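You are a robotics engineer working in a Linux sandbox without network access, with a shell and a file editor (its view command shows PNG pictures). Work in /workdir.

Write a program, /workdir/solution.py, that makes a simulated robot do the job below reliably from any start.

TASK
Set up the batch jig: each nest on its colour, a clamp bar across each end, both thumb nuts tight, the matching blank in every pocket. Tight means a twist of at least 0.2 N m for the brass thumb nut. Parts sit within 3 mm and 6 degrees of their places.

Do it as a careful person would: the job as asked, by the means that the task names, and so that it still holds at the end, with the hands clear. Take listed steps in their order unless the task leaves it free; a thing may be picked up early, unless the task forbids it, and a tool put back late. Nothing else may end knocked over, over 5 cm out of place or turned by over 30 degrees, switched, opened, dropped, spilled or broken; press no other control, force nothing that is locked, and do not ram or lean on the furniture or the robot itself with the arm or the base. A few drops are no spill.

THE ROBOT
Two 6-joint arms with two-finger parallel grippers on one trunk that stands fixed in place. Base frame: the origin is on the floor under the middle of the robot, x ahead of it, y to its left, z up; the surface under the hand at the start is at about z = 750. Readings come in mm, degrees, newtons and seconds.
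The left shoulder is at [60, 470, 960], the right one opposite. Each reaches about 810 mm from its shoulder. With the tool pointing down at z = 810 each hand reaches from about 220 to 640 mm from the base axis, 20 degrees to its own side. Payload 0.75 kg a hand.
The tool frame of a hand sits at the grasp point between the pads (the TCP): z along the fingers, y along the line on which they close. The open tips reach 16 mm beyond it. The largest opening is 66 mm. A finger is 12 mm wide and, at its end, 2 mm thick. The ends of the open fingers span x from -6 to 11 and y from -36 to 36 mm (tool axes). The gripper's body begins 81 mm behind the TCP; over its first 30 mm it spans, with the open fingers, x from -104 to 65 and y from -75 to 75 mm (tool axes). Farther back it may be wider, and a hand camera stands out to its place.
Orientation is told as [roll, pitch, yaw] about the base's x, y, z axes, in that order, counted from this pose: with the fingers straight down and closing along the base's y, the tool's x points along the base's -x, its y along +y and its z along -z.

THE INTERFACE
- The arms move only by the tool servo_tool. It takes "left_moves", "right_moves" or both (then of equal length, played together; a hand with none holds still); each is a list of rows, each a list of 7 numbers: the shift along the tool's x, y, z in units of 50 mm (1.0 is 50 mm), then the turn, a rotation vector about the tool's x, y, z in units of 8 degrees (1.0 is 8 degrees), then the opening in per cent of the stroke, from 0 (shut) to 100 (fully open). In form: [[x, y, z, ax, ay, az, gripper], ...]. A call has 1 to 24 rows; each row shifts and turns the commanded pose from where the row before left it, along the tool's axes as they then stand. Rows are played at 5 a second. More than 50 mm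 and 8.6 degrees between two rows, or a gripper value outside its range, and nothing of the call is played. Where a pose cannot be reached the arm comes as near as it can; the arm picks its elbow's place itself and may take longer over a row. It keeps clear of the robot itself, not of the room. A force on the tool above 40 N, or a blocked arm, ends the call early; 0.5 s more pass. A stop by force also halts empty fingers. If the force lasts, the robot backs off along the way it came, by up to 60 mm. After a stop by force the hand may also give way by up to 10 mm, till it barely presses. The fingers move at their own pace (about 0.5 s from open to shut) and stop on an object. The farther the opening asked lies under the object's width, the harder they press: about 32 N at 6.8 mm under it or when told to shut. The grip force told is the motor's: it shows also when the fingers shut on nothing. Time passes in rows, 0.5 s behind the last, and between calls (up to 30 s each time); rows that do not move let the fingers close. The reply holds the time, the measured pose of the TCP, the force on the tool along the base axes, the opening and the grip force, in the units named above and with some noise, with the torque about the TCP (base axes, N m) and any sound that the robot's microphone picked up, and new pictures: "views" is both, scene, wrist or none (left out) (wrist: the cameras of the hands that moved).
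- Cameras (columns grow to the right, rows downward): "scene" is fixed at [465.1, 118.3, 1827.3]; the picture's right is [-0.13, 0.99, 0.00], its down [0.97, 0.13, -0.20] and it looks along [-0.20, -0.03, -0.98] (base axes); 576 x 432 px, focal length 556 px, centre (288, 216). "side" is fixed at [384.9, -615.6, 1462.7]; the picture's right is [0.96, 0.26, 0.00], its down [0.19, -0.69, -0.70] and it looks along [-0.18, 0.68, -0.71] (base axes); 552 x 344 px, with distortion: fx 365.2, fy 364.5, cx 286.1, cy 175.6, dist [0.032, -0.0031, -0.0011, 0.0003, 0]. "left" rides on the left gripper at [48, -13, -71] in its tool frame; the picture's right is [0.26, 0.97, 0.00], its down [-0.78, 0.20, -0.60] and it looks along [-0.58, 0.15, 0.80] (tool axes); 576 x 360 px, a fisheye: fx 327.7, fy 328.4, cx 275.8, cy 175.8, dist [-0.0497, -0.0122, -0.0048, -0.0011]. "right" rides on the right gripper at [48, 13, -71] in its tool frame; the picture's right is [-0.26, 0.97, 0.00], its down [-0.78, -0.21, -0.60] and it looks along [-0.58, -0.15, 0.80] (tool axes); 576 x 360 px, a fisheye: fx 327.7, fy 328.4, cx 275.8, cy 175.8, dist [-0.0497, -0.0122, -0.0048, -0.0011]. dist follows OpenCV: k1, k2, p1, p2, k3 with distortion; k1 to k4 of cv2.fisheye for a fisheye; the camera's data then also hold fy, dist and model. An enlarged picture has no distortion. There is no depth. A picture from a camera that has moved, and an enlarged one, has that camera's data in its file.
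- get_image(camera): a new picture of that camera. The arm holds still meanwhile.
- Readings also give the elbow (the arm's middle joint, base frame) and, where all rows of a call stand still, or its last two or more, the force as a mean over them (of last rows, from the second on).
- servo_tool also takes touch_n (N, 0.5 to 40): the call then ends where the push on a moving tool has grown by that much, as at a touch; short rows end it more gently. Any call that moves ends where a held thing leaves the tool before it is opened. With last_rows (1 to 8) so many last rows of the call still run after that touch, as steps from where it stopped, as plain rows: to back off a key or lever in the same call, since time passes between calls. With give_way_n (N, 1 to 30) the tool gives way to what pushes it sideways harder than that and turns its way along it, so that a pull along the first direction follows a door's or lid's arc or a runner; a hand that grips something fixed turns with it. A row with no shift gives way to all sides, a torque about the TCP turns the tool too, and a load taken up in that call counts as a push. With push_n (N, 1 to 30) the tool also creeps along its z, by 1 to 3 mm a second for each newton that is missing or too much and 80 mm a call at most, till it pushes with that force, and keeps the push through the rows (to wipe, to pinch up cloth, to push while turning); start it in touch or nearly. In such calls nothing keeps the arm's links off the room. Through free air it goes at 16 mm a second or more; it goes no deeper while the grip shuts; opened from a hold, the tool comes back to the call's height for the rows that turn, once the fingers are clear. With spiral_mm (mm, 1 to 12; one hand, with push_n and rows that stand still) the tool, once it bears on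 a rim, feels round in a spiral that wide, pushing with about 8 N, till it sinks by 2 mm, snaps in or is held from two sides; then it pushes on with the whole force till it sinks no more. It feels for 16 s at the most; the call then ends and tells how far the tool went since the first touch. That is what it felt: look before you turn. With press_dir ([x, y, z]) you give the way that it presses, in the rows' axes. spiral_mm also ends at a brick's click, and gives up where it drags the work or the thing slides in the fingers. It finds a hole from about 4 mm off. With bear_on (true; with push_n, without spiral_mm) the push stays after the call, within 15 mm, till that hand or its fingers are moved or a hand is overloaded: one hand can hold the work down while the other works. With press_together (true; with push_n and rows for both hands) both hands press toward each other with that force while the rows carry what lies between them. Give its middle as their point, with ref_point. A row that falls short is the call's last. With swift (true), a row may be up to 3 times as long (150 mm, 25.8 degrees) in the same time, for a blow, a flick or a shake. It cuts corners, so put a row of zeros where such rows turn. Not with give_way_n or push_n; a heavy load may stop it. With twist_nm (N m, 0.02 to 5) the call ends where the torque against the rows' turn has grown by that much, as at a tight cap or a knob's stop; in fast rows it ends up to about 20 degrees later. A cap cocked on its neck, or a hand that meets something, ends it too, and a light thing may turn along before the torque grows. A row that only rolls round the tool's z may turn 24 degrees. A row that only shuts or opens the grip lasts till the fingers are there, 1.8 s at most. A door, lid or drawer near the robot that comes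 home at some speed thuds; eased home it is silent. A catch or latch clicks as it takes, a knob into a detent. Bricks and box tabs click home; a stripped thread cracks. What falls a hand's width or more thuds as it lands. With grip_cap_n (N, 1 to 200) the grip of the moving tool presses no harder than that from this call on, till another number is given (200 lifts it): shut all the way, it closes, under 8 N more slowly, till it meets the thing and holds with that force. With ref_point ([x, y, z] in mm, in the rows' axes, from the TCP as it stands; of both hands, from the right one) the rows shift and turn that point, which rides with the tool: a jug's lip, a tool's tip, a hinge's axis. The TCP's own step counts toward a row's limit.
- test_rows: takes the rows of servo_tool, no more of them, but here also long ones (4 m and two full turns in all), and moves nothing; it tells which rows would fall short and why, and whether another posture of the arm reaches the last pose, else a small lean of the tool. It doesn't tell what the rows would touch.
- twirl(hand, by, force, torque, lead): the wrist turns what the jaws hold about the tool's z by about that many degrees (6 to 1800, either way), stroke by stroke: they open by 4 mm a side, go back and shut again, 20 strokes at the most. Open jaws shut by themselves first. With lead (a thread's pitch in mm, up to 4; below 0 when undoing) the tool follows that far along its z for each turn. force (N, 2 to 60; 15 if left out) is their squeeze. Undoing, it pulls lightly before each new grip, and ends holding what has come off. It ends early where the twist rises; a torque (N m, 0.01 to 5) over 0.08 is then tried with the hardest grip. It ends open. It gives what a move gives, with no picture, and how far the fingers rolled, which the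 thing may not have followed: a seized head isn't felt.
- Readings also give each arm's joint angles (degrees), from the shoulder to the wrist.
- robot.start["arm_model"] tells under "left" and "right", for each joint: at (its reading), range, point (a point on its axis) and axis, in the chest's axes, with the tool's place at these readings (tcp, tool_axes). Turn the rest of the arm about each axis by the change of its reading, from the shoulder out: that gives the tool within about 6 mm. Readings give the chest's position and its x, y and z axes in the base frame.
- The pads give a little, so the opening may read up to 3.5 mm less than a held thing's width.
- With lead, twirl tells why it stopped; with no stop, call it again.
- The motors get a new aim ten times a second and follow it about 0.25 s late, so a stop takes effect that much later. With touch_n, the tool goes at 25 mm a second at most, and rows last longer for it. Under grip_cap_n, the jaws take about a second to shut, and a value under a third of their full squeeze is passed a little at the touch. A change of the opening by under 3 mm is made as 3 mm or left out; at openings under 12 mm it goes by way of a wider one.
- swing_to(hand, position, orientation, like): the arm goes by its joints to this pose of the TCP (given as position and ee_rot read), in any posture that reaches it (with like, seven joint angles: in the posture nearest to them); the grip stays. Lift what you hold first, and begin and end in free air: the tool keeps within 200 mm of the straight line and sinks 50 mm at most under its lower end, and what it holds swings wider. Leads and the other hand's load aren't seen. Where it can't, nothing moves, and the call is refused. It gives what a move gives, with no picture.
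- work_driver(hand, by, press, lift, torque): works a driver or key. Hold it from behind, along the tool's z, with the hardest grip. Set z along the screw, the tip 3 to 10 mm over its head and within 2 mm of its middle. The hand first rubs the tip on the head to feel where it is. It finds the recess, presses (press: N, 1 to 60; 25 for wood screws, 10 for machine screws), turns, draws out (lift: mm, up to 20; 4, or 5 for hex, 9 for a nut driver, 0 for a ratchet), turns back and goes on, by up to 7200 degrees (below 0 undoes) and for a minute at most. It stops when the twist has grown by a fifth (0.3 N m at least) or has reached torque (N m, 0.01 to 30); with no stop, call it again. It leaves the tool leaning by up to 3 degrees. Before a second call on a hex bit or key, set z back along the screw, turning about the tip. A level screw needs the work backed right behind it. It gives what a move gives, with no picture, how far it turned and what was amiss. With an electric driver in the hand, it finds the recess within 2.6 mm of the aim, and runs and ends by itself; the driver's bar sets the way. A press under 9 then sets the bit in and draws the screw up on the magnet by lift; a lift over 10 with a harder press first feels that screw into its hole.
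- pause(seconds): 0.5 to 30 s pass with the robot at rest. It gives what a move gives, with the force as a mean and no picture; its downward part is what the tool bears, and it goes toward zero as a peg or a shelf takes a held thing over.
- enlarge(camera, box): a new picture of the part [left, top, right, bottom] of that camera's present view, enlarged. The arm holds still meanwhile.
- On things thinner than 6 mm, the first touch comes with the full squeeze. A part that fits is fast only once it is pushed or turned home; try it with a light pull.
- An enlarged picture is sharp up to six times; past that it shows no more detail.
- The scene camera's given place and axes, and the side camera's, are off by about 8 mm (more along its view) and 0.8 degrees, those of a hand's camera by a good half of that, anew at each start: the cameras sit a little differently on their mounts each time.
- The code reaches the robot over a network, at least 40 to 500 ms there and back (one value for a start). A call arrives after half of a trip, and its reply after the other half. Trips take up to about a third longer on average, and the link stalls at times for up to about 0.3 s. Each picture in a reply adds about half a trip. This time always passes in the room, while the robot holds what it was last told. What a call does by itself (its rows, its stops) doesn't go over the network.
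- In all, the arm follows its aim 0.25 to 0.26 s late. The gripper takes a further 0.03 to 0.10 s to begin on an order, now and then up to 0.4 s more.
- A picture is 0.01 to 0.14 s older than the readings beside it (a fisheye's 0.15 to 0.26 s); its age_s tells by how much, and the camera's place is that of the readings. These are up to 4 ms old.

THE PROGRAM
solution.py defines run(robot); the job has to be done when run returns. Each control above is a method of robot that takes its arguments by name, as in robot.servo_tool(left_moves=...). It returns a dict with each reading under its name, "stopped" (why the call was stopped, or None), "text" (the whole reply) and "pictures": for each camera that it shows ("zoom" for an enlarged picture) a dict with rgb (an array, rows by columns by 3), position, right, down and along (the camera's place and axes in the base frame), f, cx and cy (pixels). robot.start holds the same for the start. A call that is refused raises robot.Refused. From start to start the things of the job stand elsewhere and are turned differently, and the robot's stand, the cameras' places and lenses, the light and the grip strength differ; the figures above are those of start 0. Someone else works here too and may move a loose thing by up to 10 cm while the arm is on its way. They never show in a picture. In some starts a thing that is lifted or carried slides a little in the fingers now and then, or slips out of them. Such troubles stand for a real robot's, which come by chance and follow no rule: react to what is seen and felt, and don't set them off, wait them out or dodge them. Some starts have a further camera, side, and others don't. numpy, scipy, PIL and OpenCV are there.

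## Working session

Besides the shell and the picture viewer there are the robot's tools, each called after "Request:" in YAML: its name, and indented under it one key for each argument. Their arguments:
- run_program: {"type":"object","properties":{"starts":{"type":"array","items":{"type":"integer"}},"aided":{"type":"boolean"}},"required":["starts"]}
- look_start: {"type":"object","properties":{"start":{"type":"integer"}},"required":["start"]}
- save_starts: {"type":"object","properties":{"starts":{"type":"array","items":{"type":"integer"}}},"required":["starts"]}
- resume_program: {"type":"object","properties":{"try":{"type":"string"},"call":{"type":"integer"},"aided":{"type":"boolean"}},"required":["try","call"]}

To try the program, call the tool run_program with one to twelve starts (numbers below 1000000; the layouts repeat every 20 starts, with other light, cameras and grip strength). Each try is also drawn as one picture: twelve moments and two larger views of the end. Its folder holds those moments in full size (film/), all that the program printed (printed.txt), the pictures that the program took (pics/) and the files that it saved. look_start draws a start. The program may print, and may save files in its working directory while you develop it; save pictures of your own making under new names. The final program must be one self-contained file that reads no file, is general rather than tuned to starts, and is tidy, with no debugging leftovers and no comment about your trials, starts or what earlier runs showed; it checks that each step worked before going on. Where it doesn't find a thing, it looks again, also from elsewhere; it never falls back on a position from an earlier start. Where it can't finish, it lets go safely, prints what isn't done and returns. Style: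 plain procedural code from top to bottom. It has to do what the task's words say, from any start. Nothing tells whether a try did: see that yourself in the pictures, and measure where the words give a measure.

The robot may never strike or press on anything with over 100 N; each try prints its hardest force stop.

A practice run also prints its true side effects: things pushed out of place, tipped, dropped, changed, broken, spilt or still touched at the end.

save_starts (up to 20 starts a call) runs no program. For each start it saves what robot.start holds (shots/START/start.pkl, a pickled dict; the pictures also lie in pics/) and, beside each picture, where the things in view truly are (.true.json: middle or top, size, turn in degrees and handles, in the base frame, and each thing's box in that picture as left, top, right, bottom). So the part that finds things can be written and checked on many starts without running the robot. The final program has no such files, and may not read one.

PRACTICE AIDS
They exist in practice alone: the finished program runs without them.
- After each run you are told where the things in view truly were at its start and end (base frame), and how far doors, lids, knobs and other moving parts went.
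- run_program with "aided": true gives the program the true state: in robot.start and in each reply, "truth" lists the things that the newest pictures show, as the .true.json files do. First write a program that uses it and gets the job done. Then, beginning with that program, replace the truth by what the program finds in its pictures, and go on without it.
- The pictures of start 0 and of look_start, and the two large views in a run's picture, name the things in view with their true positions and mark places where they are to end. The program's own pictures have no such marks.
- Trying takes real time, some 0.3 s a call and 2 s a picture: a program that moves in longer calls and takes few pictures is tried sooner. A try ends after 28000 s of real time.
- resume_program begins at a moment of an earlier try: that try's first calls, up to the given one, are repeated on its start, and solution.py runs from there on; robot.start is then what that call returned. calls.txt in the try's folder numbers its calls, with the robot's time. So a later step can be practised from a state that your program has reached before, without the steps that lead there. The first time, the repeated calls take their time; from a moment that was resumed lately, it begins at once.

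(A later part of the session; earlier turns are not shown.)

```bash
cd /workdir; cat src/a_head.py src/b_shapes.py src/c_vision.py
```

```text
"""Set up the batch jig: nests, clamp bars, thumb nuts, blanks.

The fixed camera finds the things. Each arm is calibrated on the jig with its hand camera, and
every grip and every insertion is aimed by fitting edge models of the parts to hand pictures.
Lengths are in mm, angles in degrees; poses are 4 x 4 matrices in a frame whose table is level.
"""
import itertools
from types import SimpleNamespace as Record

import cv2
import numpy as np
from numpy.linalg import inv, norm
from scipy.optimize import least_squares
from scipy.spatial import ConvexHull
from scipy.spatial.transform import Rotation


class Trouble(Exception):
    """A step did not go as it should; the table has to be looked over again."""


# ---------------------------------------------------------------- poses

def frame(axes, origin=(0, 0, 0)):
    pose = np.eye(4)
    pose[:3, :3], pose[:3, 3] = axes, origin
    return pose


def shift(x=0, y=0, z=0):
    return frame(np.eye(3), (x, y, z))


def turn(axis, angle):
    i, j = {'x': (1, 2), 'y': (2, 0), 'z': (0, 1)}[axis]
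    pose = np.eye(4)
    pose[i, i] = pose[j, j] = np.cos(np.radians(angle))
    pose[j, i] = np.sin(np.radians(angle))
    pose[i, j] = -pose[j, i]
    return pose


def from_six(six):
    """The pose of a shift and a rotation vector."""
    return frame(Rotation.from_rotvec(six[3:], degrees=True).as_matrix(), six[:3])


def to_six(pose):
    return np.r_[pose[:3, 3], Rotation.from_matrix(pose[:3, :3]).as_rotvec(degrees=True)]


def apply(pose, points):
    return points @ pose[:3, :3].T + pose[:3, 3]


def heading(pose):
    return np.degrees(np.arctan2(pose[1, 0], pose[0, 0]))


def tilt(pose):
    return np.degrees(np.arccos(np.clip(pose[2, 2], -1, 1)))


def level(pose, z):
    """The same place and heading, lying flat at height z."""
    return shift(*pose[:2, 3], z) @ turn('z', heading(pose))


def apart(a, b):
    return norm(a[:2, 3] - b[:2, 3])


def cast(eye, points, z):
    """Where the lines of sight through the points are at height z."""
    return eye + (points - eye) * (z - eye[2]) / (points[..., 2:] - eye[2])


# ---------------------------------------------------------------- shapes

def polygon(corners, across):
    a = 2 * np.pi * np.arange(corners) / corners
    return across / 2 * np.c_[np.cos(a), np.sin(a)]


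def circle(diameter):
    return polygon(40 if diameter > 15 else 16, diameter)


def hexagon(across_flats):
    return polygon(6, across_flats / np.cos(np.pi / 6))


def rectangle(length, width):
    return np.array([[1, -1], [1, 1], [-1, 1], [-1, -1]]) * [length / 2, width / 2]


def layer(outline, z):
    return np.c_[outline, np.full(len(outline), z)]


def edge_samples(a, b, face1, face2, step):
    """Rows of point, direction and the two face normals along the edge from a to b."""
    count = int(np.ceil(norm(b - a) / step))
    points = a + np.outer((np.arange(count) + 0.5) / count, b - a)
    return np.hstack([points, np.tile(np.r_[(b - a) / norm(b - a), face1, face2], (count, 1))])


def solid(corners, step=2.0, marks=(), fillet=0.5, face=1):
    """A convex body; marks are the outlines of holes and prints on its top, or on face -1, its foot."""
    hull = ConvexHull(corners)
    normals, edges = hull.equations[:, :3], []
    for f, k in itertools.product(range(len(normals)), range(3)):
        g = hull.neighbors[f, k]
        if g > f and normals[f] @ normals[g] < 0.999:
            a, b = corners[np.delete(hull.simplices[f], k)]
            inset = 0.29 * fillet * (normals[f] + normals[g]) * (normals[f] @ normals[g] < 0.3)
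            edges.append(edge_samples(a - inset, b - inset, normals[f], normals[g], step))
    up = np.array([0.0, 0, face])
    for outline in marks:
        ring = layer(outline, face * (corners @ up).max())
        edges += [edge_samples(a, b, up, 0 * up, step) for a, b in zip(ring, np.roll(ring, -1, 0))]
    return Record(corners=corners, planes=np.unique(hull.equations.round(4), axis=0),
                  edges=np.vstack(edges))


def prism(outline, low, high, **more):
    return solid(np.vstack([layer(outline, low), layer(outline, high)]), **more)


def patches(colour, xs, ys, z):
    return colour, layer(np.array(list(itertools.product(xs, ys)), float), z)


def kind(solids, paint, symmetry, height, width=0, pinch=0, offsets=(0,), fallen=()):
    """symmetry: the turn that leaves it the same; width: across the grip; pinch: the height
    of the finger tips over its foot; offsets: where along its length it may be taken;
    fallen: the other ways in which it can lie."""
    return Record(solids=solids, paint=paint, symmetry=symmetry, height=height, width=width,
                  pinch=pinch, offsets=offsets, rests=[np.eye(4), *fallen])


def tipped(angle, pivot, height):
    """How a part lies that is tipped by angle, with the pivot on its axis at this height over the table."""
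    return shift(z=height) @ turn('y', angle) @ shift(z=-pivot)


def nest_kind(colour, pocket):
    marks = [pocket + [x, 0] for x in POCKETS] + [circle(9) + [x, 0] for x in (-PIN, PIN)]
    return kind([prism(rectangle(196, 41), 0, 10, marks=marks)],
                [patches(colour, (-70, -23.5, 23.5, 70), (-14, -7, 0, 7, 14), 10)],
                180, 10, 41, 1.5, (0, -24, -45, -70))


def blank_kind(colour, outline, symmetry, width, fallen=()):
    spots = np.linspace(-6, 6, 5)
    return kind([prism(outline, 0, 24, step=1.2)], [patches(colour, spots, spots, 24)],
                symmetry, 24, width, 12, fallen=fallen)


def jig_kind():
    half = np.array([[110.5, -8.6], [110.5, 8.6], [68, 8.6], [68, 11.8], [-68, 11.8], [-68, 8.6]])
    stripes = [np.vstack([half, -half]) + [0, y] for y in ROWS.values()]
    solids = [prism(rectangle(226, 156), 0, PLATE, marks=stripes, step=3)]
    for x, y in itertools.product((-PIN, PIN), ROWS.values()):
        top, tip = (39, 4.6) if y else (STUD, 6.4)
        rings = [layer(polygon(12, d) + [x, y], z) for d, z in ((8, PLATE), (8, top - 3), (tip, top))]
        solids.append(solid(np.vstack(rings), step=6))
    paint = [patches(colour, (-104, -97, -72, 72, 97, 104), (y - 4, y + 4), PLATE)
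             for colour, y in ROWS.items()]
    return kind(solids, paint, 360, PLATE)


def nut_kind():
    head = [layer(circle(d), z) for d, z in ((26.3, 9), (26.3, 19.5), (24.1, 21))]
    solids = [solid(np.vstack(head), 1.2, [circle(8.85)], fillet=0),
              prism(circle(16), 0, 9, marks=[circle(8.85)], face=-1)]
    return kind(solids, [('brass', layer(circle(14), 21))], 0, 21, 26, 10,
                fallen=[tipped(90, 15, 13), tipped(180, 10.5, 10.5), tipped(61.5, 10.5, 12)])


TABLE = 750.0
PLATE, STUD = 14.0, 42.0                    # heights over the table
PIN, POCKETS = 84.0, (-47.0, 0.0, 47.0)     # places along a nest
ROWS = {'red': -45.0, 'green': 45.0, 'blue': 0.0}
BLANKS = {'seal': 'red', 'hexagon': 'green', 'cube': 'blue'}
KINDS = {
    'jig': jig_kind(),
    'red nest': nest_kind('red', circle(28)),
    'green nest': nest_kind('green', hexagon(25.6)),
    'blue nest': nest_kind('blue', rectangle(25, 25)),
    'bar': kind([prism(rectangle(118, 18), 0, 10,
                       marks=[circle(9.4) + [y, 0] for y in ROWS.values()])],
                [patches('black', (-33, -22, -12, 12, 22, 33), (-4, 0, 4), 10)],
                180, 10, 18, 1.5, (0, -22, -40)),
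    'nut': nut_kind(),
    'seal': blank_kind('brass', circle(27), 0, 27, [tipped(90, 12, 13.5)]),
    'hexagon': blank_kind('copper', hexagon(24.6), 60, 24.6, [tipped(90, 12, 12.3) @ turn('z', 30)]),
    'cube': blank_kind('steel', rectangle(24, 24), 90, 24),
}


def bodies(name, pose):
    return [(pose, body) for body in KINDS[name].solids]


def middle(name, pose):
    return apply(pose, np.array([0, 0, KINDS[name].height / 2]))


def alike(name, pose):
    """The poses in which a part looks and fits the same."""
    ends = [pose]
    if tilt(pose) > 45 and name != 'nut':
        ends.append(pose @ shift(z=KINDS[name].height) @ turn('x', 180))
    return [end @ turn('z', a) for end in ends for a in range(0, 360, KINDS[name].symmetry or 15)]


def nearest_alike(name, pose, like):
    """The same pose of a part, turned by its symmetry to come nearest to the other."""
    angle, step = heading(inv(like) @ pose), KINDS[name].symmetry
    return pose @ turn('z', -(step * np.round(angle / step) if step else angle))


def settled(name, pose, eye):
    """The nearest pose in which a part rests on the table, on the same line of sight."""
    way, rest = min(itertools.product(alike(name, pose), KINDS[name].rests), key=lambda p: tilt(p[0] @ inv(p[1])))
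    flat = level(way @ inv(rest), TABLE) @ rest
    return shift(*(cast(eye, middle(name, pose), middle(name, flat)[2]) - middle(name, flat))) @ flat


def finger_solids():
    """The wedge and the knuckle of the finger on the +y side, at an opening of zero."""
    wedge = np.array([[-1.6, 0, 16], [8.4, 0, 16], [-1.6, 1.6, 16], [8.4, 1.6, 16],
                      [-17.1, 4.05, -30], [17.2, 5, -30], [-17.1, 21, -30], [17.8, 21, -30]])
    profile = [(-18, -30), (18, -30), (28, -42), (32, -52), (30, -75), (-28, -75)]
    knuckle = np.array([[x, y, z] for x, z in profile for y in (4.5, 21 - (z + 30) / 3)], float)
    return [solid(wedge, 1.5, fillet=0), solid(knuckle, 5, fillet=0)]


FINGER = finger_solids()
PAD = 3.2       # the middle of the finger tips along the tool's x
HOUSING = np.vstack([solid(np.array(list(itertools.product(*box)), float), 8).edges[:, :3] for box in (
    ((-28, 28), (-76, 76), (-99, -79)), ((40, 66), (-23, 23), (-100, -72)),
    ((-110, -68), (-21, 21), (-138, -97)), ((-36, 36), (-36, 36), (-230, -99)))])


def fingers(tool, gap):
    return [(tool @ np.diag([1, side, 1, 1]) @ shift(y=gap / 2), body)
            for side in (1, -1) for body in FINGER]


def outline_points(model):
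    return np.vstack([apply(pose, np.vstack([body.corners, body.edges[::2, :3]]))
                      for pose, body in model])


def hand_points(gap):
    return np.vstack([outline_points(fingers(np.eye(4), gap)), HOUSING])


# ---------------------------------------------------------------- pictures

SWELL = 0.4    # pixels


def make_view(picture, pose=None):
    """A picture with its lens and its camera's pose; clear marks the pixels that may be used."""
    if pose is None:
        pose = frame(np.array([picture['right'], picture['down'], picture['along']]).T,
                     picture['position'])
    rgb = cv2.GaussianBlur(np.asarray(picture['rgb'], np.float32), (0, 0), 0.6)
    return Record(rgb=rgb, pose=pose, clear=np.pad(np.ones(np.array(rgb.shape[:2]) - 6, np.uint8), 3),
                  centre=np.array([picture['cx'], picture['cy']]) - 0.5,
                  focal=np.array([picture['f'], picture.get('fy', picture['f'])]),
                  fisheye=picture['dist'] if picture.get('model') == 'fisheye' else None)


def project(view, points):
    local = apply(inv(view.pose), points)
    if view.fisheye is None:
        scale = 1 / np.maximum(local[..., 2], 1e-3)
    else:
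        radius = np.hypot(local[..., 0], local[..., 1]) + 1e-9
        angle = np.minimum(np.arctan2(radius, local[..., 2]), 1.2)
        scale = angle * np.polyval([*view.fisheye[3::-1], 1], angle ** 2) / radius
    return local[..., :2] * scale[..., None] * view.focal + view.centre


def in_sight(view, pixels):
    columns, rows = np.moveaxis(np.clip(pixels.round(), 0, np.array(view.clear.shape[::-1]) - 1).astype(int), -1, 0)
    return view.clear[rows, columns] > 0


def blank_out(view, model):
    """The view without the pixels that show these near things, whose edges would mislead."""
    clear = view.clear.copy()
    for part in model:
        outline = cv2.convexHull(project(view, outline_points([part])).round().astype(np.int32))
        cv2.fillConvexPoly(clear, outline, 0)
        cv2.polylines(clear, [outline], True, 0, 5)
    return Record(**dict(vars(view), clear=clear))


def sample(view, pixels):
    return cv2.remap(view.rgb, pixels.astype(np.float32), None, cv2.INTER_LINEAR,
                     borderMode=cv2.BORDER_REPLICATE)


def hidden(view, points, screens):
    """Which points have one of the (pose, solid) screens between them and the camera."""
    covered = np.zeros(len(points), bool)
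    for pose, body in screens:
        local, eye = apply(inv(pose), points), apply(inv(pose), view.pose[:3, 3])
        start = local @ body.planes[:, :3].T + body.planes[:, 3]
        end = body.planes[:, :3] @ eye + body.planes[:, 3]
        crossing = start / (start - end + 1e-9)
        enter = np.where(start > end, crossing, 0).max(1)
        leave = np.where(start < end, crossing, 1).min(1)
        covered |= np.maximum(enter, 0) < np.minimum(leave, 1)
    return covered


def visible_edges(view, model, screens):
    """The edges of the model that the camera can see: points, directions, the way out of the
    body where they are its outline, and weights."""
    found = []
    for k, (pose, body) in enumerate(model):
        sight = apply(inv(pose), view.pose[:3, 3]) - body.edges[:, :3]
        face1, face2 = body.edges[:, 6:9], body.edges[:, 9:12]
        front1, front2 = ((sight * face).sum(1) / norm(sight, axis=1) for face in (face1, face2))
        crease = (np.minimum(front1, front2) > 0.15) & ((face1 * face2).sum(1) < 0.8)
        outward = (face1 + face2) * (front1 * front2 < 0)[:, None]
        rows = np.c_[apply(pose, body.edges[:, :3]), body.edges[:, 3:6] @ pose[:3, :3].T,
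                     outward @ pose[:3, :3].T, np.where(crease, 0.5, 1)]
        rows = rows[crease | ((front1 > 0) != (front2 > 0))]
        rows = rows[in_sight(view, project(view, rows[:, :3]))]
        found.append(rows[~hidden(view, rows[:, :3], model[:k] + model[k + 1:] + screens)])
    return np.hsplit(np.vstack(found), [3, 6, 9])


def edge_peaks(view, pixels, along, across, reach):
    """Places and strengths of the colour steps on a line across each edge point."""
    steps = np.arange(-reach - 1, reach + 1.01, 0.5)
    lines = pixels[:, None] + steps[:, None] * across[:, None]
    colours = sum(sample(view, lines + k * along[:, None]) for k in (-1.2, 0, 1.2)) / 3
    slope = norm(colours[:, 2:] - colours[:, :-2], axis=2)
    before, here, after = slope[:, :-2], slope[:, 1:-1], slope[:, 2:]
    places = steps[2:-2] + 0.25 * (before - after) / np.minimum(before - 2 * here + after, -1e-6)
    peak = (here > before) & (here >= after) & in_sight(view, lines[:, 2:-2])
    return np.where(peak, places, 0), peak * here ** 2 / (here ** 2 + 50)


def fit(view, model, pose, play, screens=(), blur=4.0):
    """Move the model, a list of (pose, solid) that rides with pose, onto the picture's edges.

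    play: how far each of the six coordinates may be off, in the axes of pose; blur: how many
    pixels the edges may be off at first. A seventh coordinate lets the outline swell or shrink
    a little, as light and shadow make it. Gives the new pose, the share of the edges that was
    found, and the spread that is left."""
    prior, now = np.diag(1 / np.square([*play, SWELL])), pose
    for width in np.geomspace(blur, 0.7, 2 + int(np.log2(blur) * 1.5)):
        moved = now @ inv(pose)
        points, ways, outward, trust = visible_edges(view, [(moved @ p, b) for p, b in model], list(screens))
        if len(points) < 12:
            return Record(pose=pose, share=0.0, count=0, spread=np.diag(np.square(play)))
        pixels = project(view, points)
        along = project(view, points + 0.05 * ways) - pixels
        along /= norm(along, axis=1)[:, None] + 1e-12
        across = along[:, ::-1] * [1, -1]
        places, strength = edge_peaks(view, pixels, along, across, np.ceil(2.5 * width))
        local = apply(inv(now), points)
        nudged = [apply(now @ from_six(0.01 * e), local) for e in np.eye(6)] + [points + 0.01 * outward]
        slopes = np.stack([((project(view, p) - pixels) * across).sum(1) / 0.01 for p in nudged], 1)
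        slopes[:, 6] = np.sign(slopes[:, 6].round(3))
        step, gone = np.zeros(7), np.r_[to_six(inv(pose) @ now), 0]
        for _ in range(4):
            near = strength * np.exp(-0.5 * ((places - (slopes @ step)[:, None]) / width) ** 2)
            total = near.sum(1) + 1e-9
            weight = trust[:, 0] * total / (total + 0.15)
            weight *= min(1, 40 / weight.sum()) / (0.5 * width) ** 2
            spread = inv(slopes.T @ (slopes * weight[:, None]) + prior)
            step = spread @ (slopes.T @ (weight * (near * places).sum(1) / total) - prior @ gone)
        now = now @ from_six(step[:6])
    match = (strength * np.exp(-0.5 * (places - (slopes @ step)[:, None]) ** 2)).max(1)
    return Record(pose=now, share=np.average(match, weights=trust[:, 0]), count=len(match), spread=spread[:6, :6])


def edge_field(rgb):
    """How clear an edge each pixel lies on, times the cosine and sine of twice its direction."""
    gx, gy = (cv2.Sobel(rgb, -1, *order, scale=1 / 8) for order in ((1, 0), (0, 1)))
    strength = (gx * gx + gy * gy).sum(2) + 40
    return np.dstack([f.sum(2) / strength for f in (gy * gy - gx * gx, -2 * gx * gy)])


def plan_grid(xs, ys, z):
    return np.dstack([*np.meshgrid(xs, ys), np.full((len(ys), len(xs)), z)])


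def plan_field(view, grid):
    """The edge field of the picture as it falls on a level grid of points."""
    pixels = project(view, grid)
    return edge_field(cv2.GaussianBlur(sample(view, pixels), (0, 0), 0.7)) * in_sight(view, pixels)[..., None]


def edge_match(field, points, ways, rim):
    """How well edges agree with the field at each place; points count cells from that place."""
    cells = np.clip(np.round(points[:, 1::-1]).astype(int), -rim, rim) + rim
    doubled = 2 * np.arctan2(ways[:, 1], ways[:, 0])
    pattern = np.zeros((2 * rim + 1, 2 * rim + 1, 2), np.float32)
    np.add.at(pattern, tuple(cells.T), np.c_[np.cos(doubled), np.sin(doubled)])
    return cv2.matchTemplate(field, pattern, cv2.TM_CCORR)


def sweep(view, name, z, low, high, headings, grain, count):
    """The likeliest poses of a thing that stands at height z with its middle between low and
    high, by the edge directions in a plan view at the height of its top."""
    edges = KINDS[name].solids[0].edges
    ups, sharp = edges[:, [8, 11]], (edges[:, 6:9] * edges[:, 9:]).sum(1) < 0.9
    points, ways = np.hsplit(edges[(ups.max(1) > 0.05) & (sharp | (ups.min(1) < 0.05)), :6], 2)
    rim = int(norm(points[:, :2], axis=1).max() / grain) + 3
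    xs, ys = (np.arange(a - rim * grain, b + rim * grain, grain) for a, b in zip(low, high))
    field = plan_field(view, plan_grid(xs, ys, z + points[:, 2].mean()))
    scores = [edge_match(field, apply(turn('z', a), points) / grain, apply(turn('z', a), ways), rim) for a in headings]
    best, angles = np.max(scores, 0), np.asarray(headings)[np.argmax(scores, 0)]
    peaks = np.argwhere(best == cv2.dilate(best, np.ones((9, 9), np.uint8)))
    peaks = peaks[np.argsort(-best[tuple(peaks.T)])[:count]]
    return [shift(xs[j + rim], ys[i + rim], z) @ turn('z', angles[i, j]) for i, j in peaks]


# Each colour is one or more boxes of (hue, saturation, value), from low to high.
COLOURS = {
    'red': [((-20, 0.22, 0.2), (9, 1, 1))],
    'green': [((115, 0.22, 0.15), (178, 1, 1))],
    'blue': [((200, 0.38, 0.2), (245, 1, 1))],
    'black': [((120, 0, 0), (290, 0.55, 0.5)), ((-60, 0, 0), (300, 0.2, 0.5))],
    'brass': [((37, 0.2, 0.25), (80, 1, 1))],
    'copper': [((14, 0.2, 0.25), (40, 1, 1))],
    'steel': [((130, 0, 0.3), (250, 0.4, 1)), ((-60, 0, 0.3), (300, 0.15, 1))],
}


def has_colour(view, grid, colour):
    """Which points of a grid show this colour; glare counts as nearly right."""
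    rgb = sample(view, project(view, grid)) / 255
    hsv = cv2.cvtColor(rgb, cv2.COLOR_RGB2HSV)
    hsv[..., 0] = (hsv[..., 0] + 60) % 360 - 60
    right = np.any([((hsv >= a) & (hsv <= b)).all(2) for a, b in COLOURS[colour]], 0)
    return np.maximum(right, 0.8 * (rgb[..., :2] > 0.94).all(2))


def slant_sweep(view, name, rest, spot, reach):
    """The likeliest poses, with their scores, of a small thing that lies fallen over within reach
    of the spot. Its outline depends on the line of sight, and is cast along that."""
    eye, z, rim = view.pose[:3, 3], spot[2] + middle(name, rest)[2], 36
    grid = plan_grid(*(c + np.arange(-reach - rim, reach + rim + 1) for c in spot[:2]), z)
    tint = cv2.blur(has_colour(view, grid, KINDS[name].paint[0][0]), (13, 13))[rim:-rim, rim:-rim]
    if tint.max() < 0.15:
        return []
    field, whole, found = plan_field(view, grid), Record(**dict(vars(view), clear=np.ones_like(view.clear))), []
    for angle in range(0, 360 if tilt(rest) < 135 else 1, 12):
        pose = shift(*spot) @ turn('z', angle) @ rest
        points, ways, _, _ = visible_edges(whole, bodies(name, pose), [])
        a, b = cast(eye, points, z), cast(eye, points + 0.1 * ways, z)
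        scores = edge_match(field, a - spot, b - a, rim) / len(a) * (0.4 + 0.6 * tint)
        i, j = np.unravel_index(scores.argmax(), scores.shape)
        found.append(Record(score=scores[i, j], pose=shift(j - reach, i - reach) @ pose))
    return sorted(found, key=lambda f: -f.score)[:3]


def colour_match(view, name, pose, screens=()):
    """The share of a thing's top that has the right colour; a quarter of the top has to be in view."""
    votes, count = [], 0
    if tilt(pose) > 45:
        pose = shift(*middle(name, pose)) @ shift(z=-KINDS[name].height / 2)
    for colour, spots in KINDS[name].paint:
        points = apply(pose, spots)
        seen = in_sight(view, project(view, points)) & ~hidden(view, points, screens)
        votes += list(has_colour(view, points[None], colour)[0, seen])
        count += len(points)
    return (sum(votes) + 0.5) / (max(len(votes), count / 4) + 1)


def judge(view, name, pose, play, screens=(), blur=3.0):
    """Fit one thing, with play in the table's axes, and score it by its edges and its colour.
    A nut that stands on its head gets a bonus, as the edges of its foot hardly show."""
    anchor = shift(*pose[:3, 3])
    result = fit(view, bodies(name, pose), anchor, play, screens, blur)
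    result.name, result.pose, result.seat = name, result.pose @ inv(anchor) @ pose, None
    result.score = result.share * (0.4 + 0.6 * colour_match(view, name, result.pose, screens))
    result.score *= 1.15 if name == 'nut' and tilt(pose) > 135 else 1
    return result


def encloses(thing, point, margin=0.0):
    """Whether the point lies in the box round a thing, widened by margin."""
    shape = KINDS[thing.name]
    half = np.r_[shape.solids[0].corners[:, :2].max(0), shape.height / 2]
    return bool((abs(apply(inv(thing.pose), point) - [0, 0, half[2]]) < half + margin + [0, 0, 3]).all())


def sightings(view, name, low, high, count, taken=(), z=TABLE, play=(5, 5, 0.5, 0.2, 0.2, 5), screens=()):
    """Places between low and high where the picture may show such a thing upright, best first."""
    long = KINDS[name].symmetry >= 180
    headings = np.arange(0, 180 if long else KINDS[name].symmetry or 1, 2.5 if long else 10)
    poses = sweep(view, name, z, low, high, headings, 2 if long else 1, 4 * count)
    poses = [p for p in poses if not any(encloses(t, middle(name, p)) for t in taken)][:count]
    if name == 'jig':
        poses += [p @ turn('z', 180) for p in poses]
    return sorted((judge(view, name, p, play, screens) for p in poses), key=lambda f: -f.score)


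def choose(found, wanted, least):
    """The best sightings that do not overlap, as many of each name as are wanted."""
    chosen = []
    for f in sorted(found, key=lambda f: -f.score):
        room = wanted.count(f.name) > [c.name for c in chosen].count(f.name)
        if room and f.score > least and not any(
                encloses(a, middle(b.name, b.pose), 5) for c in chosen for a, b in ((c, f), (f, c))):
            chosen.append(f)
    return chosen
```

```bash
cd /workdir; cat src/d_arms.py src/e_calibrate.py
```

```text
# ---------------------------------------------------------------- arms

UPPER_ARM, CRANK = np.hypot(300, 59.55), np.degrees(np.arctan2(59.55, 300))
FOREARM, HAND = 300.0, 199.6
LOWEST = np.array([-160, -95, 16, -170, -102, -172])
HIGHEST = np.array([160, 68.5, 168, 170, 122, 172])
DOWN = np.diag([-1.0, 1, -1, 1])
# A joint hangs off its aim by about SAG and stops short of it by about BAND; SLACK takes it
# well back through that play.
SAG = np.array([0, -1.15, -0.55, 0, 0, 0])
BAND = np.array([0.25, 0.7, 0.42, 0.13, 0.1, 0.3])
SLACK = np.array([1.0, 2.2, 1.5, 1.0, 1.0, 1.3])


def shoulder(side):
    return np.array([60.0, -470 * side, 960])


def forward(side, q):
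    return (shift(*shoulder(side)) @ turn('z', side * q[0]) @ turn('y', q[1] + CRANK)
            @ shift(z=UPPER_ARM) @ turn('y', q[2] - CRANK - 90) @ shift(x=FOREARM)
            @ turn('x', side * q[3]) @ turn('y', q[4]) @ turn('x', side * q[5])
            @ shift(x=HAND) @ turn('y', 90))


def inverse(side, pose):
    """The two postures, one for each bend of the wrist, that give this pose of the tool."""
    x, y, z = pose[:3, 3] - HAND * pose[:3, 2] - shoulder(side)
    cosine = (x * x + y * y + z * z - UPPER_ARM ** 2 - FOREARM ** 2) / (2 * UPPER_ARM * FOREARM)
    if abs(cosine) > 1:
        return []
    bend = np.arccos(cosine)
    lift = np.arctan2(np.hypot(x, y), z) - np.arctan2(FOREARM * np.sin(bend), UPPER_ARM + FOREARM * cosine)
    swivel, lift, bend = np.degrees([np.arctan2(y, x), lift, bend])
    w = (turn('z', swivel) @ turn('y', lift + bend - 90)).T @ pose @ turn('y', -90)
    return [np.r_[side * swivel, lift - CRANK, bend + CRANK, np.degrees([
        side * np.arctan2(s * w[1, 0], -s * w[2, 0]), s * np.arccos(np.clip(w[0, 0], -1, 1)),
        side * np.arctan2(s * w[0, 1], s * w[0, 2])])] for s in (1, -1)]


def make_arm(robot, name, side):
    mount = shift(48, 12.8 * side, -70.8) @ turn('z', 90 + 14.83 * side) @ turn('x', -36.62)
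    arm = Record(robot=robot, name=name, side=side, drawn_mount=mount, mount=mount,
                 offsets=np.zeros(6), base=np.zeros(3), calibrated=False, sag=SAG,
                 held=None, hold=None, taken=None, origin=None)
    note(arm, robot.start)
    arm.aim = arm.joints
    return arm


def note(arm, reply):
    """Take over the arm's readings; the pose is read more finely than the joints."""
    axes = Rotation.from_euler('xyz', reply[arm.name + '_ee_rot'], degrees=True).as_matrix()
    rough = np.delete(reply[arm.name + '_joint angles'], 2)
    fine = inverse(arm.side, frame(axes, reply[arm.name + '_position']) @ DOWN)
    arm.joints = next((q for q in fine if abs(q - rough).max() < 3), rough)
    arm.gap = reply[arm.name + '_finger_gap']
    arm.moment = np.array(reply[arm.name + '_moment'])


def tool_pose(arm, q=None):
    """Where the tool truly is at these readings of the joints, or at the present ones."""
    return shift(*arm.base) @ forward(arm.side, (arm.joints if q is None else q) + arm.offsets)


def postures(arm, pose):
    found = [q - arm.offsets for q in inverse(arm.side, shift(*-arm.base) @ pose)]
    return [q for q in found if (q > LOWEST).all() and (q < HIGHEST).all()]


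def posture(arm, pose, like=None):
    """The joint readings for this pose that are nearest to the given or the present ones."""
    like = arm.joints if like is None else like
    found = [q for q in postures(arm, pose) if abs(q - like).max() < 100]
    if not found:
        raise Trouble('the %s arm cannot get there' % arm.name)
    return min(found, key=lambda q: abs(q - like).max())


def command(arm, control, **arguments):
    try:
        reply = control(**arguments)
    except arm.robot.Refused as reason:
        raise Trouble('a move was refused: %s' % reason)
    note(arm, reply)
    if reply['stopped']:
        arm.aim = arm.joints
    return reply


def swing(arm, target):
    """Move by the joints; a long way that is refused is gone in halves."""
    pose = forward(arm.side, target)
    angles = Rotation.from_matrix((pose @ DOWN)[:3, :3]).as_euler('xyz', degrees=True)
    try:
        reply = command(arm, arm.robot.swing_to, hand=arm.name, position=pose[:3, 3].tolist(),
                        orientation=angles.tolist(), like=np.insert(target, 2, 0).tolist())
    except Trouble:
        if abs(target - arm.joints).max() < 40:
            raise
        swing(arm, (target + arm.joints + arm.sag) / 2)
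        return swing(arm, target)
    if reply['stopped']:
        raise Trouble('the %s arm was %s' % (arm.name, reply['stopped']))
    arm.aim = target


def play_rows(arm, rows, **options):
    """Gives the reason for which the rows were stopped, if they were."""
    return command(arm, arm.robot.servo_tool, views='none', **options, **{arm.name + '_moves': rows})['stopped']


def glide(arm, way):
    """Go through a list of postures, one row for each, with the fingers shut."""
    poses = [forward(arm.side, q) for q in [arm.aim] + [q + arm.sag for q in way]]
    rows = [[*(to_six(inv(a) @ b) / np.repeat([50, 8], 3)).tolist(), 0.0] for a, b in zip(poses, poses[1:])]
    for k in range(0, len(rows), 24):
        if stopped := play_rows(arm, rows[k:k + 24]):
            raise Trouble('the %s arm was %s' % (arm.name, stopped))
    arm.aim = way[-1] + arm.sag


def set_gap(arm, gap):
    play_rows(arm, [[0.0] * 6 + [float(min(1.5 * gap + 0.7, 100)) if gap else 0.0]])


def approach(arm, pose, tolerance=1.0, tries=3):
    """Come down to the pose with every joint moving the way it does in a descent, and lead
    each by what it stopped short, so that friction leaves the tool where it should be."""
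    want = posture(arm, pose)
    above = posture(arm, shift(z=10) @ pose, want)
    way = np.where(abs(want - above) > 0.1, np.sign(want - above), np.sign(want - arm.joints))
    for _ in range(tries):
        arm.lead = arm.sag + way * BAND
        if ((want - arm.joints) * way < -0.1).any() or tool_pose(arm)[2, 3] < pose[2, 3] + 10:
            swing(arm, above + arm.lead - way * SLACK)
        swing(arm, want + arm.lead)
        miss = to_six(inv(pose) @ tool_pose(arm))
        arm.sag = np.clip(arm.sag + (want - arm.joints) * (0.35 if norm(miss[:3]) < 1.2 else 0.8), SAG - 1, SAG + 1)
        if norm(miss[:3]) < tolerance and norm(miss[3:]) < tolerance:
            break
    if norm(miss[:3]) > 6:
        raise Trouble('something is in the way of the %s hand' % arm.name)


def lower(arm, pose):
    """Go on down after an approach; gives how far above the pose the tool stays."""
    swing(arm, posture(arm, pose) + arm.lead)
    return tool_pose(arm)[2, 3] - pose[2, 3]


def rise(arm, height):
    """Go straight up: the aims are first taken across the joints' play."""
    here, target = arm.joints, raised(arm, arm.joints, height)
    way = np.where(abs(target - here) > 0.01 * height, np.sign(target - here), 0)
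    swing(arm, here + 0.15 * (target - here) + arm.sag + way * BAND)
    swing(arm, target + arm.sag + way * BAND)


def raised(arm, q, height):
    """The posture that much higher, drawn in a little where the arm is too short for it."""
    pose = shift(z=height) @ tool_pose(arm, q)
    inward = (shoulder(arm.side) - pose[:3, 3]) * [1, 1, 0]
    for share in (0, 0.01, 0.02, 0.04, 0.08, 0.15):
        for other in postures(arm, shift(*share * inward) @ pose):
            if abs(other - q).max() < 70:
                return other
    return q - [0, height / 8, 0, 0, 0, 0]


def hand_view(arm):
    command(arm, arm.robot.pause, seconds=0.5)
    picture = arm.robot.get_image(camera=arm.name)['pictures'][arm.name]
    return make_view(picture, tool_pose(arm) @ arm.mount)


# ---------------------------------------------------------------- keeping clear

MAP_CORNER, MAP_CELLS, MAP_CELL = np.array([0.0, -900]), (450, 900), 2.0
STAND_EDGE, STAND_TOP = 173.0, 839.0      # the plate that carries the arms


def far_edge(world):
    """Behind the jig stand things that are not the job's."""
    return outline_points(bodies('jig', world.jig.pose)[:1])[:, 0].max()


def height_map(world, margin, without=()):
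    """How high the things on the table reach, each widened by margin. Whatever may stand
    behind the job's things and well to their sides is counted as walls."""
    heights = np.full(MAP_CELLS, TABLE, np.float32)
    for behind, height in ((22, 25), (32, 45), (220, 300)):
        heights[int((far_edge(world) + behind + 10 * world.doubt - MAP_CORNER[0]) / MAP_CELL):] = TABLE + height
    ys = MAP_CORNER[1] + MAP_CELL * np.arange(MAP_CELLS[1])
    heights[:, (ys < world.bounds[0][1] - 200) | (ys > world.bounds[1][1] + 200)] = TABLE + 200
    heights[:int((STAND_EDGE + max(arm.base[0] for arm in world.arms) - MAP_CORNER[0]) / MAP_CELL)] = STAND_TOP
    tops = [apply(pose, body.corners) for thing in [world.jig] + world.parts
            if not any(thing is other for other in without)
            for pose, body in bodies(thing.name, thing.pose)]
    for corners in sorted(tops, key=lambda c: c[:, 2].max()):
        cells = np.round((corners[:, :2] - MAP_CORNER) / MAP_CELL).astype(np.int32)
        cv2.fillConvexPoly(heights, cv2.convexHull(cells[:, ::-1].copy()), float(corners[:, 2].max()))
    size = 2 * int(margin / MAP_CELL) + 1
    return cv2.dilate(heights, cv2.getStructuringElement(cv2.MORPH_ELLIPSE, (size, size)))


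def headroom(heights, points):
    """How far the points could sink before they touch; below zero where they do."""
    cells = np.round((points[:, :2] - MAP_CORNER) / MAP_CELL).astype(int)
    return (points[:, 2] - heights[tuple(np.clip(cells, 0, np.array(MAP_CELLS) - 1).T)]).min()


def off_stand(arm, q, points):
    """How far the robot, which goes by its readings, takes the hand to be from its stand."""
    x, _, z = apply(forward(arm.side, q), points).T
    return np.maximum(x - STAND_EDGE, z - STAND_TOP).min()


def level_way(arm, first, last):
    """Postures, a small step apart, that take a part straight and level from one posture to
    the other; none if the arm cannot follow that line."""
    start, end = tool_pose(arm, first), tool_pose(arm, last)
    for spin in heading(end @ inv(start)) + np.array([0, 360, -360]):
        shares = np.linspace(0, 1, 2 + int(max(norm((end - start)[:3, 3]) / 24, abs(spin) / 7)))
        way = [first]
        for share in shares[1:]:
            pose = frame((turn('z', share * spin) @ start)[:3, :3], (start + share * (end - start))[:3, 3])
            way += [q for q in postures(arm, pose) if abs(q - way[-1]).max() < 22][:1]
        if len(way) == len(shares) and abs(way[-1] - last).max() < 30:
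            return way[1:]
    return []


def travel(world, arm, target, clearance=16):
    """Go to a posture, by way of points high enough to clear everything. A part is carried
    slowly and level where that can be done, so that it lands well if it slips."""
    heights = height_map(world, 14, [arm.held])
    points = hand_points(arm.gap)
    if arm.held:
        points = np.vstack([points, outline_points(bodies(arm.held.name, arm.hold))])
    for up, over in sorted(itertools.product((0, 15, 30, 50, 90, 140, 200), repeat=2), key=sum):
        first, last = raised(arm, arm.joints, up), raised(arm, target, over)
        way = level_way(arm, first, last) if arm.held else []
        steps = [first, *way, last] if way else np.linspace(first, last, 3 + int(abs(first - last).max() / 4))
        if all(headroom(heights, apply(tool_pose(arm, q), points)) > clearance for q in steps):
            break
    if up:
        rise(arm, up)
    if len(way) > 2:
        glide(arm, way)
    for q in [last, target] if over else [target]:
        swing(arm, q + arm.sag)


def park(world, arm):
    """Out of the fixed camera's view and the other arm's way."""
    pose = shift(180, -540 * arm.side, 1060) @ turn('z', -30 * arm.side) @ DOWN
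    target = inverse(arm.side, pose)[0]
    if abs(target - arm.joints).max() > 6:
        if world.bounds:
            travel(world, arm, target, 45)
        else:
            swing(arm, target)


def park_arms(world, but=None):
    for arm in world.arms:
        if arm is not but:
            park(world, arm)


# ---------------------------------------------------------------- calibration

def viewpoint(arm, spot, yaw, lean, height):
    """The pose of the tool from which its camera, that high over the spot, sees it just
    beyond the finger tips."""
    pose = turn('z', yaw) @ turn('y', -lean) @ DOWN
    camera = pose @ arm.drawn_mount
    sight = camera[:3, :3] @ [0, -0.25, 1]
    return shift(*(spot + sight * height / sight[2] - camera[:3, 3])) @ pose


def viewing_postures(world, arm, spot, count, heights=(190, 250)):
    """Postures that show the spot, as unlike each other as they can be."""
    ground, points, found = height_map(world, 40), hand_points(66), []
    for yaw, lean, height in itertools.product(range(0, 360, 20), range(-30, 36, 13), heights):
        pose = viewpoint(arm, spot, yaw, lean, height)
        if headroom(ground, apply(pose, points)) > 55:
            found += [(abs(lean) + height / 10, q) for q in postures(arm, pose)
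                      if q[1] > -25 and 28 < q[2] < 140 and abs(q[3]) < 70 and q[4] > 15
                      and world.dice.random() >= min(world.doubt, 0.5)]
    found = [q for _, q in sorted(found, key=lambda entry: entry[0])]
    chosen = found[:1]
    while len(chosen) < min(count, len(found)):
        chosen.append(max(found, key=lambda q: min(norm((q - c) * [3, 1, 1, 1, 1, 0.5]) for c in chosen)))
    return sorted(chosen, key=lambda q: q[5])


def fit_mount(arm, views):
    """Where the camera sits, from the open fingers: their edges alone are in all the pictures."""
    view = Record(**dict(vars(views[0]), rgb=np.mean([v.rgb for v in views], 0), pose=arm.drawn_mount))
    model = fingers(np.eye(4), 66)
    points, ways = np.hsplit(np.array([np.r_[p, w] for p, w, _, _ in zip(
        *visible_edges(view, model[::2], model[1::2])) if p[2] > -28]), 2)
    along = project(view, points + 0.05 * ways) - project(view, points)
    doubled = 2 * np.arctan2(along[:, 1], along[:, 0])
    field = cv2.GaussianBlur(np.mean([edge_field(v.rgb) for v in views], 0), (0, 0), 2)
    shifts = np.mgrid[-14:15, -14:15, -22:23:2].reshape(3, -1).T @ arm.drawn_mount[:3, :3].T
    edges = sample(Record(rgb=field), project(view, shifts[:, None] + points))
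    pose = shift(*shifts[np.argmax((edges * np.c_[np.cos(doubled), np.sin(doubled)]).sum((1, 2)))])
    for blur in (3, 2):
        model = fingers(pose, 66)
        seen = fit(view, model[::2], pose, (2, 2, 2, 0.2, 0.2, 0.2), model[1::2], blur)
        pose = seen.pose
    if seen.share < 0.45:
        raise Trouble('the %s camera does not show its fingers' % arm.name)
    arm.mount = inv(pose) @ arm.drawn_mount


def adjust_arm(arm, jig, sights):
    """Find the joints' offsets and the base's place that explain (joints, jig as seen, spread)."""
    floor = np.diag([0.5, 0.5, 0.5, 0.15, 0.15, 0.15]) ** 2
    scales = [np.linalg.cholesky(inv(spread + floor)).T for _, _, spread in sights]

    def misses(x):
        arm.offsets, arm.base = x[:6], x[6:]
        found = [scale @ to_six(inv(jig) @ tool_pose(arm, q) @ arm.mount @ seen)
                 for (q, seen, _), scale in zip(sights, scales)]
        return np.concatenate(found + [x / [1.2, 1.2, 1.5, 3, 3, 3, 15, 15, 4]])

    best = least_squares(misses, np.r_[arm.offsets, arm.base], loss='soft_l1', f_scale=1.5)
    return norm(misses(best.x)[:-9].reshape(-1, 6), axis=1)


def past_hand(arm, view):
    """A hand picture without the fingers and what they hold."""
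    tool = view.pose @ inv(arm.mount)
    return blank_out(view, fingers(tool, arm.gap) + (bodies(arm.held.name, tool @ arm.hold) if arm.held else []))


def assembly(world, without=None):
    """The jig with all that is seated on it."""
    return [body for thing in [world.jig] + [p for p in world.parts if p.seat and p is not without]
            for body in bodies(thing.name, thing.pose)]


def find_jig(world, view, reach):
    """The jig in a hand picture; reach: how far it may be off."""
    pose = world.jig.pose
    starts, play, blur = [level(pose, TABLE)], (3, 3, 2, 0.6, 0.6, 1.5), 6
    if reach > 5:
        starts = sweep(view, 'jig', TABLE, pose[:2, 3] - reach, pose[:2, 3] + reach,
                       heading(pose) + np.arange(-12, 13, 2), 3, 4)
        play, blur = (15, 15, 12, 4, 4, 4), 12
    found = [fit(view, [(s @ inv(pose) @ p, b) for p, b in assembly(world)], s, play, blur=blur) for s in starts]
    return max(found, key=lambda f: f.share * colour_match(view, 'jig', f.pose))


def calibrate(world, arm):
    """Look at the jig from several postures and learn how the readings differ from the truth."""
    park_arms(world, but=arm)
    set_gap(arm, 70)
    shots = []
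    for q in viewing_postures(world, arm, world.jig.pose[:3, 3], 8):
        travel(world, arm, q, 45)
        shots.append((arm.joints, hand_view(arm)))
    learn_arm(world, arm, shots)


def learn_arm(world, arm, shots):
    arm.offsets, arm.base = np.zeros(6), np.zeros(3)
    fit_mount(arm, [view for _, view in shots])
    for reach in (50, 12, 0):
        sights = []
        for q, view in shots:
            view.pose = tool_pose(arm, q) @ arm.mount
            seen = find_jig(world, past_hand(arm, view), reach)
            if seen.share > 0.55 and seen.count > 150:
                sights.append((q, inv(view.pose) @ seen.pose, seen.spread))
        misses = adjust_arm(arm, world.jig.pose, sights) if sights else np.zeros(0)
    if (misses < 6).sum() < max(3, len(shots) / 2):
        raise Trouble('the %s hand camera does not find the jig' % arm.name)
    arm.calibrated = True
```

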